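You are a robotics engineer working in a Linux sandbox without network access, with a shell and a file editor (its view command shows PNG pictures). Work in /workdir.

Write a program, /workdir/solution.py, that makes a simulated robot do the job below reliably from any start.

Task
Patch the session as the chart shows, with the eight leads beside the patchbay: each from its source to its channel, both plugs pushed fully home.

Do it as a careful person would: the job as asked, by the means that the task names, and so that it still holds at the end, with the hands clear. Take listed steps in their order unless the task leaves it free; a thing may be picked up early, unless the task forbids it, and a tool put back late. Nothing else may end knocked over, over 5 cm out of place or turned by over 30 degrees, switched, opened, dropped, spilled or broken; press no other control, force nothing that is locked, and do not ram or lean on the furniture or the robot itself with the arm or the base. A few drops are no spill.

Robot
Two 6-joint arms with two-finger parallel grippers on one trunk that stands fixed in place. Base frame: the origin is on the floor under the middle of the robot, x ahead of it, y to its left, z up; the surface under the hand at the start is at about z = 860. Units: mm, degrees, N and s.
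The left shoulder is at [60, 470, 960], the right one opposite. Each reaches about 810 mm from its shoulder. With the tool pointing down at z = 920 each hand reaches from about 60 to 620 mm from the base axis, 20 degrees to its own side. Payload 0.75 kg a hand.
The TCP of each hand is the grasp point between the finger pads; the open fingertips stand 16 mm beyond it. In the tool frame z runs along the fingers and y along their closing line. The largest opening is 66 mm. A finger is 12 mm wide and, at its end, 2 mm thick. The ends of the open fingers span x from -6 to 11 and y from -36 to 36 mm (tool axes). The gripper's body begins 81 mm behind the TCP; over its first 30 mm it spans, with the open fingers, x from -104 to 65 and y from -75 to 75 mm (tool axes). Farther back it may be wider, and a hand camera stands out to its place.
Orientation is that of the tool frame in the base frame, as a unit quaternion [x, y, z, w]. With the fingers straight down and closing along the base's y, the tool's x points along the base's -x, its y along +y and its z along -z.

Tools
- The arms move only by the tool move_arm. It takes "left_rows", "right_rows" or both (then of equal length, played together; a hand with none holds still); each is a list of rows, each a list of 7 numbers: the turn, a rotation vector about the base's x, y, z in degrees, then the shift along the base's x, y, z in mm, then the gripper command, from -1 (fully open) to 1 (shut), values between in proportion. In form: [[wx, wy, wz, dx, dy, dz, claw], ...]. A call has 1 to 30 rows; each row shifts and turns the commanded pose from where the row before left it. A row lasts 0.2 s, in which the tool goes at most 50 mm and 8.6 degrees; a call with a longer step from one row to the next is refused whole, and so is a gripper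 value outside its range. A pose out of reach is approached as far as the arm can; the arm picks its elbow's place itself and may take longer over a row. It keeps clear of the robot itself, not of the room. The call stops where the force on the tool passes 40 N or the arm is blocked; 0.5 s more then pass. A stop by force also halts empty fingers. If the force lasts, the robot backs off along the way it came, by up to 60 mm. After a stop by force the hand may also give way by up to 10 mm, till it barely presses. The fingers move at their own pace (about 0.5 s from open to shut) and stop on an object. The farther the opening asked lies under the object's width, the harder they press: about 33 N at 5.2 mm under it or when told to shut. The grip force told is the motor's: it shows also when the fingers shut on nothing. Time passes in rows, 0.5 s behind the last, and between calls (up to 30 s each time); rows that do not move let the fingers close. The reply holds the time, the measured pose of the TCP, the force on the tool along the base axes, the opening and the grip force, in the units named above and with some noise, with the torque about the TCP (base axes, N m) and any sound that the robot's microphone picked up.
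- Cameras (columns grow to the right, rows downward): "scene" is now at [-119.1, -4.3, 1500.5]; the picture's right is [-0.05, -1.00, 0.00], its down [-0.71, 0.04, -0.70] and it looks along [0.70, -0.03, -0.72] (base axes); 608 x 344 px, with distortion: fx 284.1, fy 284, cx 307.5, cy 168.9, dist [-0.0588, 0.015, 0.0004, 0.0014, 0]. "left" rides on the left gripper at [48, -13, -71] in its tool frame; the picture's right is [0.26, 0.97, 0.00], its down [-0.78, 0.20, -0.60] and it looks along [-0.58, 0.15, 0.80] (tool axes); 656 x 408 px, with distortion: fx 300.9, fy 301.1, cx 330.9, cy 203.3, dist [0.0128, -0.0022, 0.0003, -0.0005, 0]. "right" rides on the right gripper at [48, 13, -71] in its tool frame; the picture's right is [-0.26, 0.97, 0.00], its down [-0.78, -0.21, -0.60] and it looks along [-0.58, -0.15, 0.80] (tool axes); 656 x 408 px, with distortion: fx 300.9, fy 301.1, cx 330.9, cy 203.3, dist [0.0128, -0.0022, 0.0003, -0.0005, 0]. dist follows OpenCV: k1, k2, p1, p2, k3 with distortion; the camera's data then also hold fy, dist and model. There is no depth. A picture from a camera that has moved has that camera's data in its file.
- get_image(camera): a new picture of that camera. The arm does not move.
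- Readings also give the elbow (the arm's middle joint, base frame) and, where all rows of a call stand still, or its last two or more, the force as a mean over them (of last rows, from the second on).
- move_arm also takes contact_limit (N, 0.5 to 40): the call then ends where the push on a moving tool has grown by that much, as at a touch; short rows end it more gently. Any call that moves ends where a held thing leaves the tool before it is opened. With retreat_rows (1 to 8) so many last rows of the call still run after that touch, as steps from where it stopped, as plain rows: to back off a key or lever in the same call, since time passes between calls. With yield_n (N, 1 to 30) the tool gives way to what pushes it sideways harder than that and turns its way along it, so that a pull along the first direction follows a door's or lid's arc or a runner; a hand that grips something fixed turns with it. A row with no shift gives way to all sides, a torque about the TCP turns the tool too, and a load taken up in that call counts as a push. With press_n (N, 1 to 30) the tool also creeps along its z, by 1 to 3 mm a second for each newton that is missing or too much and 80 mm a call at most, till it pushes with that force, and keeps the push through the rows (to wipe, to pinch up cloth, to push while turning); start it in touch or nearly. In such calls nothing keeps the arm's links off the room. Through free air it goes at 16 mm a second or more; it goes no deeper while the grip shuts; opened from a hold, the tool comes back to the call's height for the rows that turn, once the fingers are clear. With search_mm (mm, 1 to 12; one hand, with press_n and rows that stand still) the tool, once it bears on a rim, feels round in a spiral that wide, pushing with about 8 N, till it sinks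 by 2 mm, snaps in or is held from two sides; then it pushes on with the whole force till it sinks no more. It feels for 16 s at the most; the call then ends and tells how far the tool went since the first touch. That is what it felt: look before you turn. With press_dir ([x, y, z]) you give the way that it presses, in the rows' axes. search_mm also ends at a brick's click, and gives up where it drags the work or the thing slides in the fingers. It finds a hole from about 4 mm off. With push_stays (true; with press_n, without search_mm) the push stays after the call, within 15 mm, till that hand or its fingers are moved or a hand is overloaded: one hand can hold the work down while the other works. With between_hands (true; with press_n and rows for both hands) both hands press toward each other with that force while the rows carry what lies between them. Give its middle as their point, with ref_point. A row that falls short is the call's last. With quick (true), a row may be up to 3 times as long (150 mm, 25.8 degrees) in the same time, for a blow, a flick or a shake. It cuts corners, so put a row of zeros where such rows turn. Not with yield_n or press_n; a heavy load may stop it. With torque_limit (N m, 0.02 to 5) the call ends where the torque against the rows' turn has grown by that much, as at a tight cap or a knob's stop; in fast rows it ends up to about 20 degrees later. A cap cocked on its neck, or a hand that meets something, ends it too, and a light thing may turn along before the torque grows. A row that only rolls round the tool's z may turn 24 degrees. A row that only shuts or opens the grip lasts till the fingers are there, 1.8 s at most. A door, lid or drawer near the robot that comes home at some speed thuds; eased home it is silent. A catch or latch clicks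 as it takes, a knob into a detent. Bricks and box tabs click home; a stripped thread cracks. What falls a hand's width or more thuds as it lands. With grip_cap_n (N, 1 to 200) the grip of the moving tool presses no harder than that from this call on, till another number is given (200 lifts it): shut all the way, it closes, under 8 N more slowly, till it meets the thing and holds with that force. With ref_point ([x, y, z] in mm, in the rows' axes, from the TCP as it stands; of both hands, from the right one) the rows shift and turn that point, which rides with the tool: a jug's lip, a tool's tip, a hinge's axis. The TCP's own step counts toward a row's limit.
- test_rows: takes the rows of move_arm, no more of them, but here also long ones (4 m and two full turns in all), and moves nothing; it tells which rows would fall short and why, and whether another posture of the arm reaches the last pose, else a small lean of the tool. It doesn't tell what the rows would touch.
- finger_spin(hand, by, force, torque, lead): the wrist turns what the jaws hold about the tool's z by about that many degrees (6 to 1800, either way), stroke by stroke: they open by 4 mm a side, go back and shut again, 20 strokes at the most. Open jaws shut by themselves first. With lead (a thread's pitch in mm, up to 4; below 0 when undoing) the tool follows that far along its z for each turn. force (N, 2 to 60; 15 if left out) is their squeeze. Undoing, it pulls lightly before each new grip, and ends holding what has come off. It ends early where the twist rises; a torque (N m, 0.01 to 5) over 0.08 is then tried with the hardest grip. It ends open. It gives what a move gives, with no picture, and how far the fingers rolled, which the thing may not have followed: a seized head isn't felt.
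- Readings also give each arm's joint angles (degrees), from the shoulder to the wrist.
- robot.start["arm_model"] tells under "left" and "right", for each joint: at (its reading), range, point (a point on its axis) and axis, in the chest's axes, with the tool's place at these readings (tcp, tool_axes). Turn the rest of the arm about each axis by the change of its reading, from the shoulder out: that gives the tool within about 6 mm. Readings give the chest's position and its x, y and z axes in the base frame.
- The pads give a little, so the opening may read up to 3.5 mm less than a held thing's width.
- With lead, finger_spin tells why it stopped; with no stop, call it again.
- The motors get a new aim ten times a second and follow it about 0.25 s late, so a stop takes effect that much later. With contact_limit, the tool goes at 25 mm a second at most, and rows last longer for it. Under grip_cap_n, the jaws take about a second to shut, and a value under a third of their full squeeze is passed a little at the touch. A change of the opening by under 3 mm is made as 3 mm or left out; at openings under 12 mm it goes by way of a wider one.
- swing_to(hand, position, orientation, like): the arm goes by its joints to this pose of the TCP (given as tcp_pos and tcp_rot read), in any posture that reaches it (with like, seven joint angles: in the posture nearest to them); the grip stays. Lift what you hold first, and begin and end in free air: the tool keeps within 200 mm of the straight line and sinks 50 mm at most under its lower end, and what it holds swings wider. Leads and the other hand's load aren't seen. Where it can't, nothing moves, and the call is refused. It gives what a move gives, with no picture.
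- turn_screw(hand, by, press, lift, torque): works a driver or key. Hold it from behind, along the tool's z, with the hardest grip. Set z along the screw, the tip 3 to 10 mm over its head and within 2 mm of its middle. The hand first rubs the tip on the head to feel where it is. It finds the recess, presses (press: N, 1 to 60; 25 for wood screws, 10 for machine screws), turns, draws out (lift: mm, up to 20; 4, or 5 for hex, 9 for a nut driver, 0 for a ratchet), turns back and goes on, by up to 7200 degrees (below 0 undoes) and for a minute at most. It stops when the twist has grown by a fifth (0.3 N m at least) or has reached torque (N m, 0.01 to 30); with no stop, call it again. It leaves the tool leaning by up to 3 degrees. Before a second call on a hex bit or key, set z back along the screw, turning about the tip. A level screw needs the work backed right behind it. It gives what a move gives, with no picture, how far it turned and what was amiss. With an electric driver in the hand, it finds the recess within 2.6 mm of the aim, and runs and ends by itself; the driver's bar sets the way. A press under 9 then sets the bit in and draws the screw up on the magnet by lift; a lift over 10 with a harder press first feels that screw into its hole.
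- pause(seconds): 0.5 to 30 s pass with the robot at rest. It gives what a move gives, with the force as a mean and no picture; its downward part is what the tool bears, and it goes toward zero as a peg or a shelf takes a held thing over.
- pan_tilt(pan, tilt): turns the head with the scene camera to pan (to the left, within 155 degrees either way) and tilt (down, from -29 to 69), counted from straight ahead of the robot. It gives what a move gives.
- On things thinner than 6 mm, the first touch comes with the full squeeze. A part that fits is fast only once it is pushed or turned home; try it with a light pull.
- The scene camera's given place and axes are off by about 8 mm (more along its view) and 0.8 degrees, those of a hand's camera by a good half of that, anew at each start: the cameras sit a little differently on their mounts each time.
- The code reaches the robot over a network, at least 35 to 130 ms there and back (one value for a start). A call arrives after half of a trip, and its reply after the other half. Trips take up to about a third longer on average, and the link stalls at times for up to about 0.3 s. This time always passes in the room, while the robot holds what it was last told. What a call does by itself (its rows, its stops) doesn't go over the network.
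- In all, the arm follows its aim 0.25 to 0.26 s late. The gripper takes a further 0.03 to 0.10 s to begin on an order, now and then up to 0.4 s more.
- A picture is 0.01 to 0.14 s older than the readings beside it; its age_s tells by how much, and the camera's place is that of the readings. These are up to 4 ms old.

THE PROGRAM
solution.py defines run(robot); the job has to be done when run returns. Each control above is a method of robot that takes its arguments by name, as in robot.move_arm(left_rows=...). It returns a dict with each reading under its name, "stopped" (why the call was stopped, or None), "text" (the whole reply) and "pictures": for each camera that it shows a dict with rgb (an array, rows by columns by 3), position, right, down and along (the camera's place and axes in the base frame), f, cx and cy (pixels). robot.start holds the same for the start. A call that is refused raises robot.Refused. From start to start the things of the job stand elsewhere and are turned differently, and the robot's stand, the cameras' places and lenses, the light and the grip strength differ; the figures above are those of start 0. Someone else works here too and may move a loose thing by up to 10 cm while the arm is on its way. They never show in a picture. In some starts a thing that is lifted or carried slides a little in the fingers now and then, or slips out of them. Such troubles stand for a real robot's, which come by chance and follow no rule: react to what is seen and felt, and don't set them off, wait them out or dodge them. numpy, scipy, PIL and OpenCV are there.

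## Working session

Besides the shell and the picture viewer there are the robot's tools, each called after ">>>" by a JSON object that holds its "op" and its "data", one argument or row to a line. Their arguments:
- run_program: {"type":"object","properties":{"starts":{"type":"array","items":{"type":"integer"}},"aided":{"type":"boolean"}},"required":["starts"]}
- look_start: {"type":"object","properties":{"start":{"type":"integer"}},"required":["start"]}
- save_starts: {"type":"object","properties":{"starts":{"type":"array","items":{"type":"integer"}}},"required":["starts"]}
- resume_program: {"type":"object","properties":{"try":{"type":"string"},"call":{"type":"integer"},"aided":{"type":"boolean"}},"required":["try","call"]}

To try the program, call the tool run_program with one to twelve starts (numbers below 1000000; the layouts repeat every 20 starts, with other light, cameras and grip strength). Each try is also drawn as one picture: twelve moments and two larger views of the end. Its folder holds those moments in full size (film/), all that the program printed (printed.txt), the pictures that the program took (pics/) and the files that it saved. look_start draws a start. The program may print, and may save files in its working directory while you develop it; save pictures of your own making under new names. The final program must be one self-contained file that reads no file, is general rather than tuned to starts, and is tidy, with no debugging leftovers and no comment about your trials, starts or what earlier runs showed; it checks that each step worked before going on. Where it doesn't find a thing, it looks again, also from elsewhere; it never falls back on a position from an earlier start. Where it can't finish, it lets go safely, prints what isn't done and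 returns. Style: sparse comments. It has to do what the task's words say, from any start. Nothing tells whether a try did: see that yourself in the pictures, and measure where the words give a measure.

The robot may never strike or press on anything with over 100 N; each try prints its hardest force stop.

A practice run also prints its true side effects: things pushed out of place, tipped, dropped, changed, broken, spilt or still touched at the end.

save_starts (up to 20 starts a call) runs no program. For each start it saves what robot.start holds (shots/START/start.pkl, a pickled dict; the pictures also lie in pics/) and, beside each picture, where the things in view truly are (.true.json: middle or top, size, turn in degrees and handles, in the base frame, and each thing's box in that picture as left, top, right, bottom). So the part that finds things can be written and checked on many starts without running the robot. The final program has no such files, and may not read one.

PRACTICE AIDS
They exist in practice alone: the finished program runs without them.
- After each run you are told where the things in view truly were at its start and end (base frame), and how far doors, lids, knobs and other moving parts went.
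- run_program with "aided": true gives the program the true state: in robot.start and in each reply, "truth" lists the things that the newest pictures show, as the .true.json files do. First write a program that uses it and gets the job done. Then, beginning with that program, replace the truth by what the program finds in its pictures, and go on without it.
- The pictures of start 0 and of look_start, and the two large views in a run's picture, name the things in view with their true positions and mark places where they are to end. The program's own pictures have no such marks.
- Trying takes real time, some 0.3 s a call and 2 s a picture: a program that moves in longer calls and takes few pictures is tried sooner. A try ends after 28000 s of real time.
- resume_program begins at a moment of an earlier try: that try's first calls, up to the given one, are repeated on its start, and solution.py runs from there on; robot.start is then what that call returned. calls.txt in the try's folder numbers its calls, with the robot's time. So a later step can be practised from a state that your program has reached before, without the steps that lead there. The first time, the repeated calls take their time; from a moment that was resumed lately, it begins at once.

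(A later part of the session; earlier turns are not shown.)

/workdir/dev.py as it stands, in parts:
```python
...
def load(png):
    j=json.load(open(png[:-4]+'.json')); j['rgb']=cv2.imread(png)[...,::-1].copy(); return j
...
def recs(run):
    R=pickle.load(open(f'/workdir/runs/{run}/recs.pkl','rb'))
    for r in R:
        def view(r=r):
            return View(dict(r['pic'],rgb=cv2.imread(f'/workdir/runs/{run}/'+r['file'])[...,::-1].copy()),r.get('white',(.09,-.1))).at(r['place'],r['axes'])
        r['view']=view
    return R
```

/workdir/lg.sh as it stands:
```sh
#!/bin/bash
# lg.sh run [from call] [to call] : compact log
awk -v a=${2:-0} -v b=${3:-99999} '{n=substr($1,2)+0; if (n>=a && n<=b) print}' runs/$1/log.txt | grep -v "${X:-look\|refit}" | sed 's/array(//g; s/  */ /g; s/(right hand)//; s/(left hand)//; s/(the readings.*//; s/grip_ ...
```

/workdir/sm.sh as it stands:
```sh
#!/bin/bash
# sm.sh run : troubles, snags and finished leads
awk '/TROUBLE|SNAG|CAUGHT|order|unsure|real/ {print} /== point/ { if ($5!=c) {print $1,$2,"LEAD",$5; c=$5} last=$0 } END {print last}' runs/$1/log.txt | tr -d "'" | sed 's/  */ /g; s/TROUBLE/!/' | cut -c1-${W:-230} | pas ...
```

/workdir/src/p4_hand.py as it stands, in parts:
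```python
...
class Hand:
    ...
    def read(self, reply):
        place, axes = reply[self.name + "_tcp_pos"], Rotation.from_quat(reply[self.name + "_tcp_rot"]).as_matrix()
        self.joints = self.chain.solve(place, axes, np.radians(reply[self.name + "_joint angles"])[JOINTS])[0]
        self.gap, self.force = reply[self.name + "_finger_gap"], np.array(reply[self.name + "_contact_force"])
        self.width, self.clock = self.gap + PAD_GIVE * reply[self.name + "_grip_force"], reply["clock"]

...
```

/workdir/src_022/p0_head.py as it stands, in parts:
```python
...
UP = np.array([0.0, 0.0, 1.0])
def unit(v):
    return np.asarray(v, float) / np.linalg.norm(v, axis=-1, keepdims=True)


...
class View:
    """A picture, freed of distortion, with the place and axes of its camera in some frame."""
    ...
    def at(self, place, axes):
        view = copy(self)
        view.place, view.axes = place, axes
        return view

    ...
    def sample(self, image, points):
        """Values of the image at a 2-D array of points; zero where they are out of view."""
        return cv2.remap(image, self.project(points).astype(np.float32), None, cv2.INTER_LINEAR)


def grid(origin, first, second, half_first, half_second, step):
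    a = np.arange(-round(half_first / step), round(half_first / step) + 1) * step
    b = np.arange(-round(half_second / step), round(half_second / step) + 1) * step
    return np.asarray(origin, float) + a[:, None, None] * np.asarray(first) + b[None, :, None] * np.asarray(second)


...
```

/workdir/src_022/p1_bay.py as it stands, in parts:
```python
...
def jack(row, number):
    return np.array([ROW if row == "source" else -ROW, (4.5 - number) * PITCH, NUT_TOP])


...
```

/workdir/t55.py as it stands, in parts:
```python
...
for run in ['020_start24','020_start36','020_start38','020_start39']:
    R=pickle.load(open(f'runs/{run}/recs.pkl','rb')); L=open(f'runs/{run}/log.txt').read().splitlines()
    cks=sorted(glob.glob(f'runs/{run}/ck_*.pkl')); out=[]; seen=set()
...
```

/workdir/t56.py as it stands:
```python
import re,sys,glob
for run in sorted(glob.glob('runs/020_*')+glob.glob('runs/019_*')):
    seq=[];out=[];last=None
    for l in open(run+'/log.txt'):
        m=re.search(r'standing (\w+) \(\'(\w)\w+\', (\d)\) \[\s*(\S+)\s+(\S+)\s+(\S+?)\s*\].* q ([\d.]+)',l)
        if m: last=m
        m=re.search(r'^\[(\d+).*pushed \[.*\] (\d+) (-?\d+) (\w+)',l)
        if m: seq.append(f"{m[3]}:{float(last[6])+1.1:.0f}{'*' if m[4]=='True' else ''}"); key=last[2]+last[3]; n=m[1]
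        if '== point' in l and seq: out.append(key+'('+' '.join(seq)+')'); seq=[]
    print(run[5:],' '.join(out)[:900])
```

>>> {"op": "run_program", "data": {
  "starts": [100,107,111,112],
  "aided": false
}}

```text
start 100: the program ran to its end; ended at 1582 s after 1314 calls; force stops 1, the hardest at 40 N; side effects: none; picture: runs/023_start100/film.png
truly, at the start (base frame, mm): red patch lead middle [408.0, 325.0, 863.0]; red patch plug middle [302.0, 308.0, 866.0], turned 110.0 degrees; red patch plug middle [313.0, 274.0, 866.0], turned 109.0 degrees; blue patch lead middle [445.0, -180.0, 863.0]; blue patch plug middle [339.0, -163.0, 866.0], turned 91.0 degrees; blue patch plug middle [340.0, -199.0, 866.0], turned 91.0 degrees; yellow patch lead middle [457.0, 444.0, 863.0]; yellow patch plug middle [351.0, 462.0, 866.0], turned 90.0 degrees; yellow patch plug middle [351.0, 426.0, 866.0], turned 90.0 degrees; green patch lead middle [457.0, -324.0, 863.0]; green patch plug middle [351.0, -306.0, 866.0], turned 90.0 degrees; green patch plug middle [351.0, -342.0, 866.0], turned 90.0 degrees; orange patch lead middle [457.0, 372.0, 865.0]; orange patch plug middle [351.0, 390.0, 866.0], turned 90.0 degrees; orange patch plug middle [351.0, 354.0, 866.0], turned 90.0 degrees; white patch lead middle [455.0, -253.0, 863.0]
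truly, at the end (base frame, mm): red patch lead middle [338.0, 109.0, 942.0]; red patch plug middle [320.0, 103.0, 916.0], turned -31.0 degrees; red patch plug middle [376.0, 182.0, 917.0], turned -7.0 degrees; blue patch lead middle [309.0, 173.0, 944.0]; blue patch plug middle [378.0, 144.0, 916.0], turned 125.0 degrees; blue patch plug middle [316.0, 179.0, 916.0], turned 106.0 degrees; yellow patch lead middle [357.0, 48.0, 958.0]; yellow patch plug middle [380.0, 106.0, 916.0], turned 8.0 degrees; yellow patch plug middle [325.0, 27.0, 916.0], turned -171.0 degrees; green patch lead middle [369.0, 114.0, 958.0]; green patch plug middle [318.0, 141.0, 916.0], turned -95.0 degrees; green patch plug middle [383.0, 69.0, 916.0], turned -108.0 degrees; orange patch lead middle [350.0, 15.0, 941.0]; orange patch plug middle [385.0, 31.0, 917.0], turned -17.0 degrees; orange patch plug middle [329.0, -49.0, 916.0], turned 141.0 degrees; white patch lead middle [353.0, 62.0, 963.0]
[] 2

start 107: the program ran to its end; ended at 1227 s after 1123 calls; force stops 4, the hardest at 40 N; side effects: none; picture: runs/023_start107/film.png
truly, at the start (base frame, mm): red patch lead middle [374.0, 63.0, 863.0]; red patch plug middle [281.0, 98.0, 866.0], turned 79.0 degrees; red patch plug middle [274.0, 62.0, 866.0], turned 79.0 degrees; blue patch lead middle [383.0, -375.0, 863.0]; blue patch plug middle [278.0, -355.0, 866.0], turned 88.0 degrees; blue patch plug middle [277.0, -391.0, 866.0], turned 88.0 degrees; yellow patch lead middle [407.0, 244.0, 863.0]; yellow patch plug middle [301.0, 262.0, 866.0], turned 90.0 degrees; yellow patch plug middle [301.0, 226.0, 866.0], turned 90.0 degrees; green patch lead middle [377.0, -519.0, 863.0]; green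 patch plug middle [270.0, -506.0, 866.0], turned 93.0 degrees; green patch plug middle [272.0, -542.0, 866.0], turned 93.0 degrees; orange patch lead middle [402.0, 184.0, 863.0]; orange patch plug middle [294.0, 184.0, 866.0], turned 100.0 degrees; orange patch plug middle [300.0, 149.0, 866.0], turned 100.0 degrees; white patch lead middle [394.0, -447.0, 863.0]
truly, at the end (base frame, mm): red patch lead middle [289.0, -86.0, 937.0]; red patch plug middle [279.0, -92.0, 916.0], turned -46.0 degrees; red patch plug middle [341.0, -18.0, 916.0], turned -16.0 degrees; blue patch lead middle [302.0, -42.0, 942.0]; blue patch plug middle [340.0, -56.0, 916.0], turned 52.0 degrees; blue patch plug middle [281.0, -17.0, 916.0], turned 97.0 degrees; yellow patch lead middle [311.0, -139.0, 943.0]; yellow patch plug middle [339.0, -94.0, 916.0], turned -20.0 degrees; yellow patch plug middle [278.0, -169.0, 916.0], turned 73.0 degrees; green patch lead middle [303.0, -133.0, 965.0]; green patch plug middle [280.0, -55.0, 916.0], turned -134.0 degrees; green patch plug middle [339.0, -132.0, 916.0], turned 54.0 degrees; orange patch lead middle [277.0, -217.0, 949.0]; orange patch plug middle [338.0, -170.0, 916.0], turned 15.0 degrees; orange patch plug middle [276.0, -245.0, 917.0], turned -158.0 degrees; white patch lead middle [294.0, -143.0, 960.0]
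[] 1

start 111: the program ran to its end; ended at 1233 s after 1094 calls; force stops 0; side effects: none; picture: runs/023_start111/film.png
truly, at the start (base frame, mm): red patch lead middle [379.0, 304.0, 863.0]; red patch plug middle [280.0, 316.0, 866.0], turned 94.0 degrees; red patch plug middle [282.0, 280.0, 866.0], turned 94.0 degrees; blue patch lead middle [431.0, -155.0, 863.0]; blue patch plug middle [325.0, -135.0, 866.0], turned 89.0 degrees; blue patch plug middle [324.0, -171.0, 866.0], turned 89.0 degrees; yellow patch lead middle [458.0, 444.0, 863.0]; yellow patch plug middle [351.0, 461.0, 866.0], turned 90.0 degrees; yellow patch plug middle [352.0, 425.0, 866.0], turned 90.0 degrees; green patch lead middle [408.0, -324.0, 863.0]; green patch plug middle [301.0, -306.0, 866.0], turned 90.0 degrees; green patch plug middle [301.0, -342.0, 866.0], turned 90.0 degrees; orange patch lead middle [407.0, 372.0, 863.0]; orange patch plug middle [301.0, 390.0, 866.0], turned 90.0 degrees; orange patch plug middle [301.0, 354.0, 866.0], turned 90.0 degrees; white patch lead middle [399.0, -247.0, 863.0]
truly, at the end (base frame, mm): red patch lead middle [297.0, 133.0, 941.0]; red patch plug middle [282.0, 128.0, 916.0], turned -32.0 degrees; red patch plug middle [341.0, 205.0, 916.0], turned -7.0 degrees; blue patch lead middle [274.0, 198.0, 945.0]; blue patch plug middle [341.0, 167.0, 916.0], turned 122.0 degrees; blue patch plug middle [281.0, 204.0, 916.0], turned 104.0 degrees; yellow patch lead middle [301.0, 74.0, 954.0]; yellow patch plug middle [342.0, 129.0, 916.0], turned 5.0 degrees; yellow patch plug middle [284.0, 52.0, 918.0], turned 105.0 degrees; green patch lead middle [311.0, 133.0, 953.0]; green patch plug middle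 [343.0, 91.0, 916.0], turned -46.0 degrees; green patch plug middle [282.0, 166.0, 916.0], turned 41.0 degrees; orange patch lead middle [317.0, 39.0, 942.0]; orange patch plug middle [344.0, 53.0, 916.0], turned 6.0 degrees; orange patch plug middle [285.0, -24.0, 916.0], turned 143.0 degrees; white patch lead middle [296.0, 80.0, 961.0]
['yellow'] 1

start 112: the program ran to its end; ended at 1340 s after 1180 calls; force stops 0; side effects: none; picture: runs/023_start112/film.png
truly, at the start (base frame, mm): red patch lead middle [407.0, 199.0, 863.0]; red patch plug middle [301.0, 218.0, 866.0], turned 90.0 degrees; red patch plug middle [301.0, 182.0, 866.0], turned 90.0 degrees; blue patch lead middle [379.0, -263.0, 863.0]; blue patch plug middle [273.0, -245.0, 866.0], turned 90.0 degrees; blue patch plug middle [273.0, -281.0, 866.0], turned 90.0 degrees; yellow patch lead middle [396.0, 339.0, 863.0]; yellow patch plug middle [291.0, 363.0, 866.0], turned 81.0 degrees; yellow patch plug middle [289.0, 327.0, 866.0], turned 89.0 degrees; green patch lead middle [407.0, -424.0, 863.0]; green patch plug middle [301.0, -406.0, 866.0], turned 90.0 degrees; green patch plug middle [301.0, -442.0, 866.0], turned 90.0 degrees; orange patch lead middle [407.0, 272.0, 863.0]; orange patch plug middle [301.0, 290.0, 866.0], turned 90.0 degrees; orange patch plug middle [301.0, 254.0, 866.0], turned 90.0 degrees; white patch lead middle [453.0, -350.0, 863.0]
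truly, at the end (base frame, mm): red patch lead middle [287.0, 33.0, 937.0]; red patch plug middle [266.0, 36.0, 916.0], turned -40.0 degrees; red patch plug middle [329.0, 109.0, 916.0], turned -21.0 degrees; blue patch lead middle [296.0, 81.0, 943.0]; blue patch plug middle [328.0, 71.0, 916.0], turned -26.0 degrees; blue patch plug middle [269.0, 111.0, 916.0], turned 142.0 degrees; yellow patch lead middle [284.0, -22.0, 944.0]; yellow patch plug middle [326.0, 33.0, 916.0], turned -5.0 degrees; yellow patch plug middle [263.0, -40.0, 916.0], turned 133.0 degrees; green patch lead middle [277.0, 2.0, 964.0]; green patch plug middle [268.0, 74.0, 916.0], turned -138.0 degrees; green patch plug middle [324.0, -5.0, 916.0], turned 52.0 degrees; orange patch lead middle [277.0, -89.0, 934.0]; orange patch plug middle [323.0, -43.0, 916.0], turned -62.0 degrees; orange patch plug middle [259.0, -116.0, 916.0], turned 130.0 degrees; white patch lead middle [285.0, -23.0, 955.0]
truly, parts that move: tech bench fourth bay top drawer slides from 0 (shut) to 408 (open) mm: 0 at the start, 0 to 0 on the way, 0 at the end
[] 2
```

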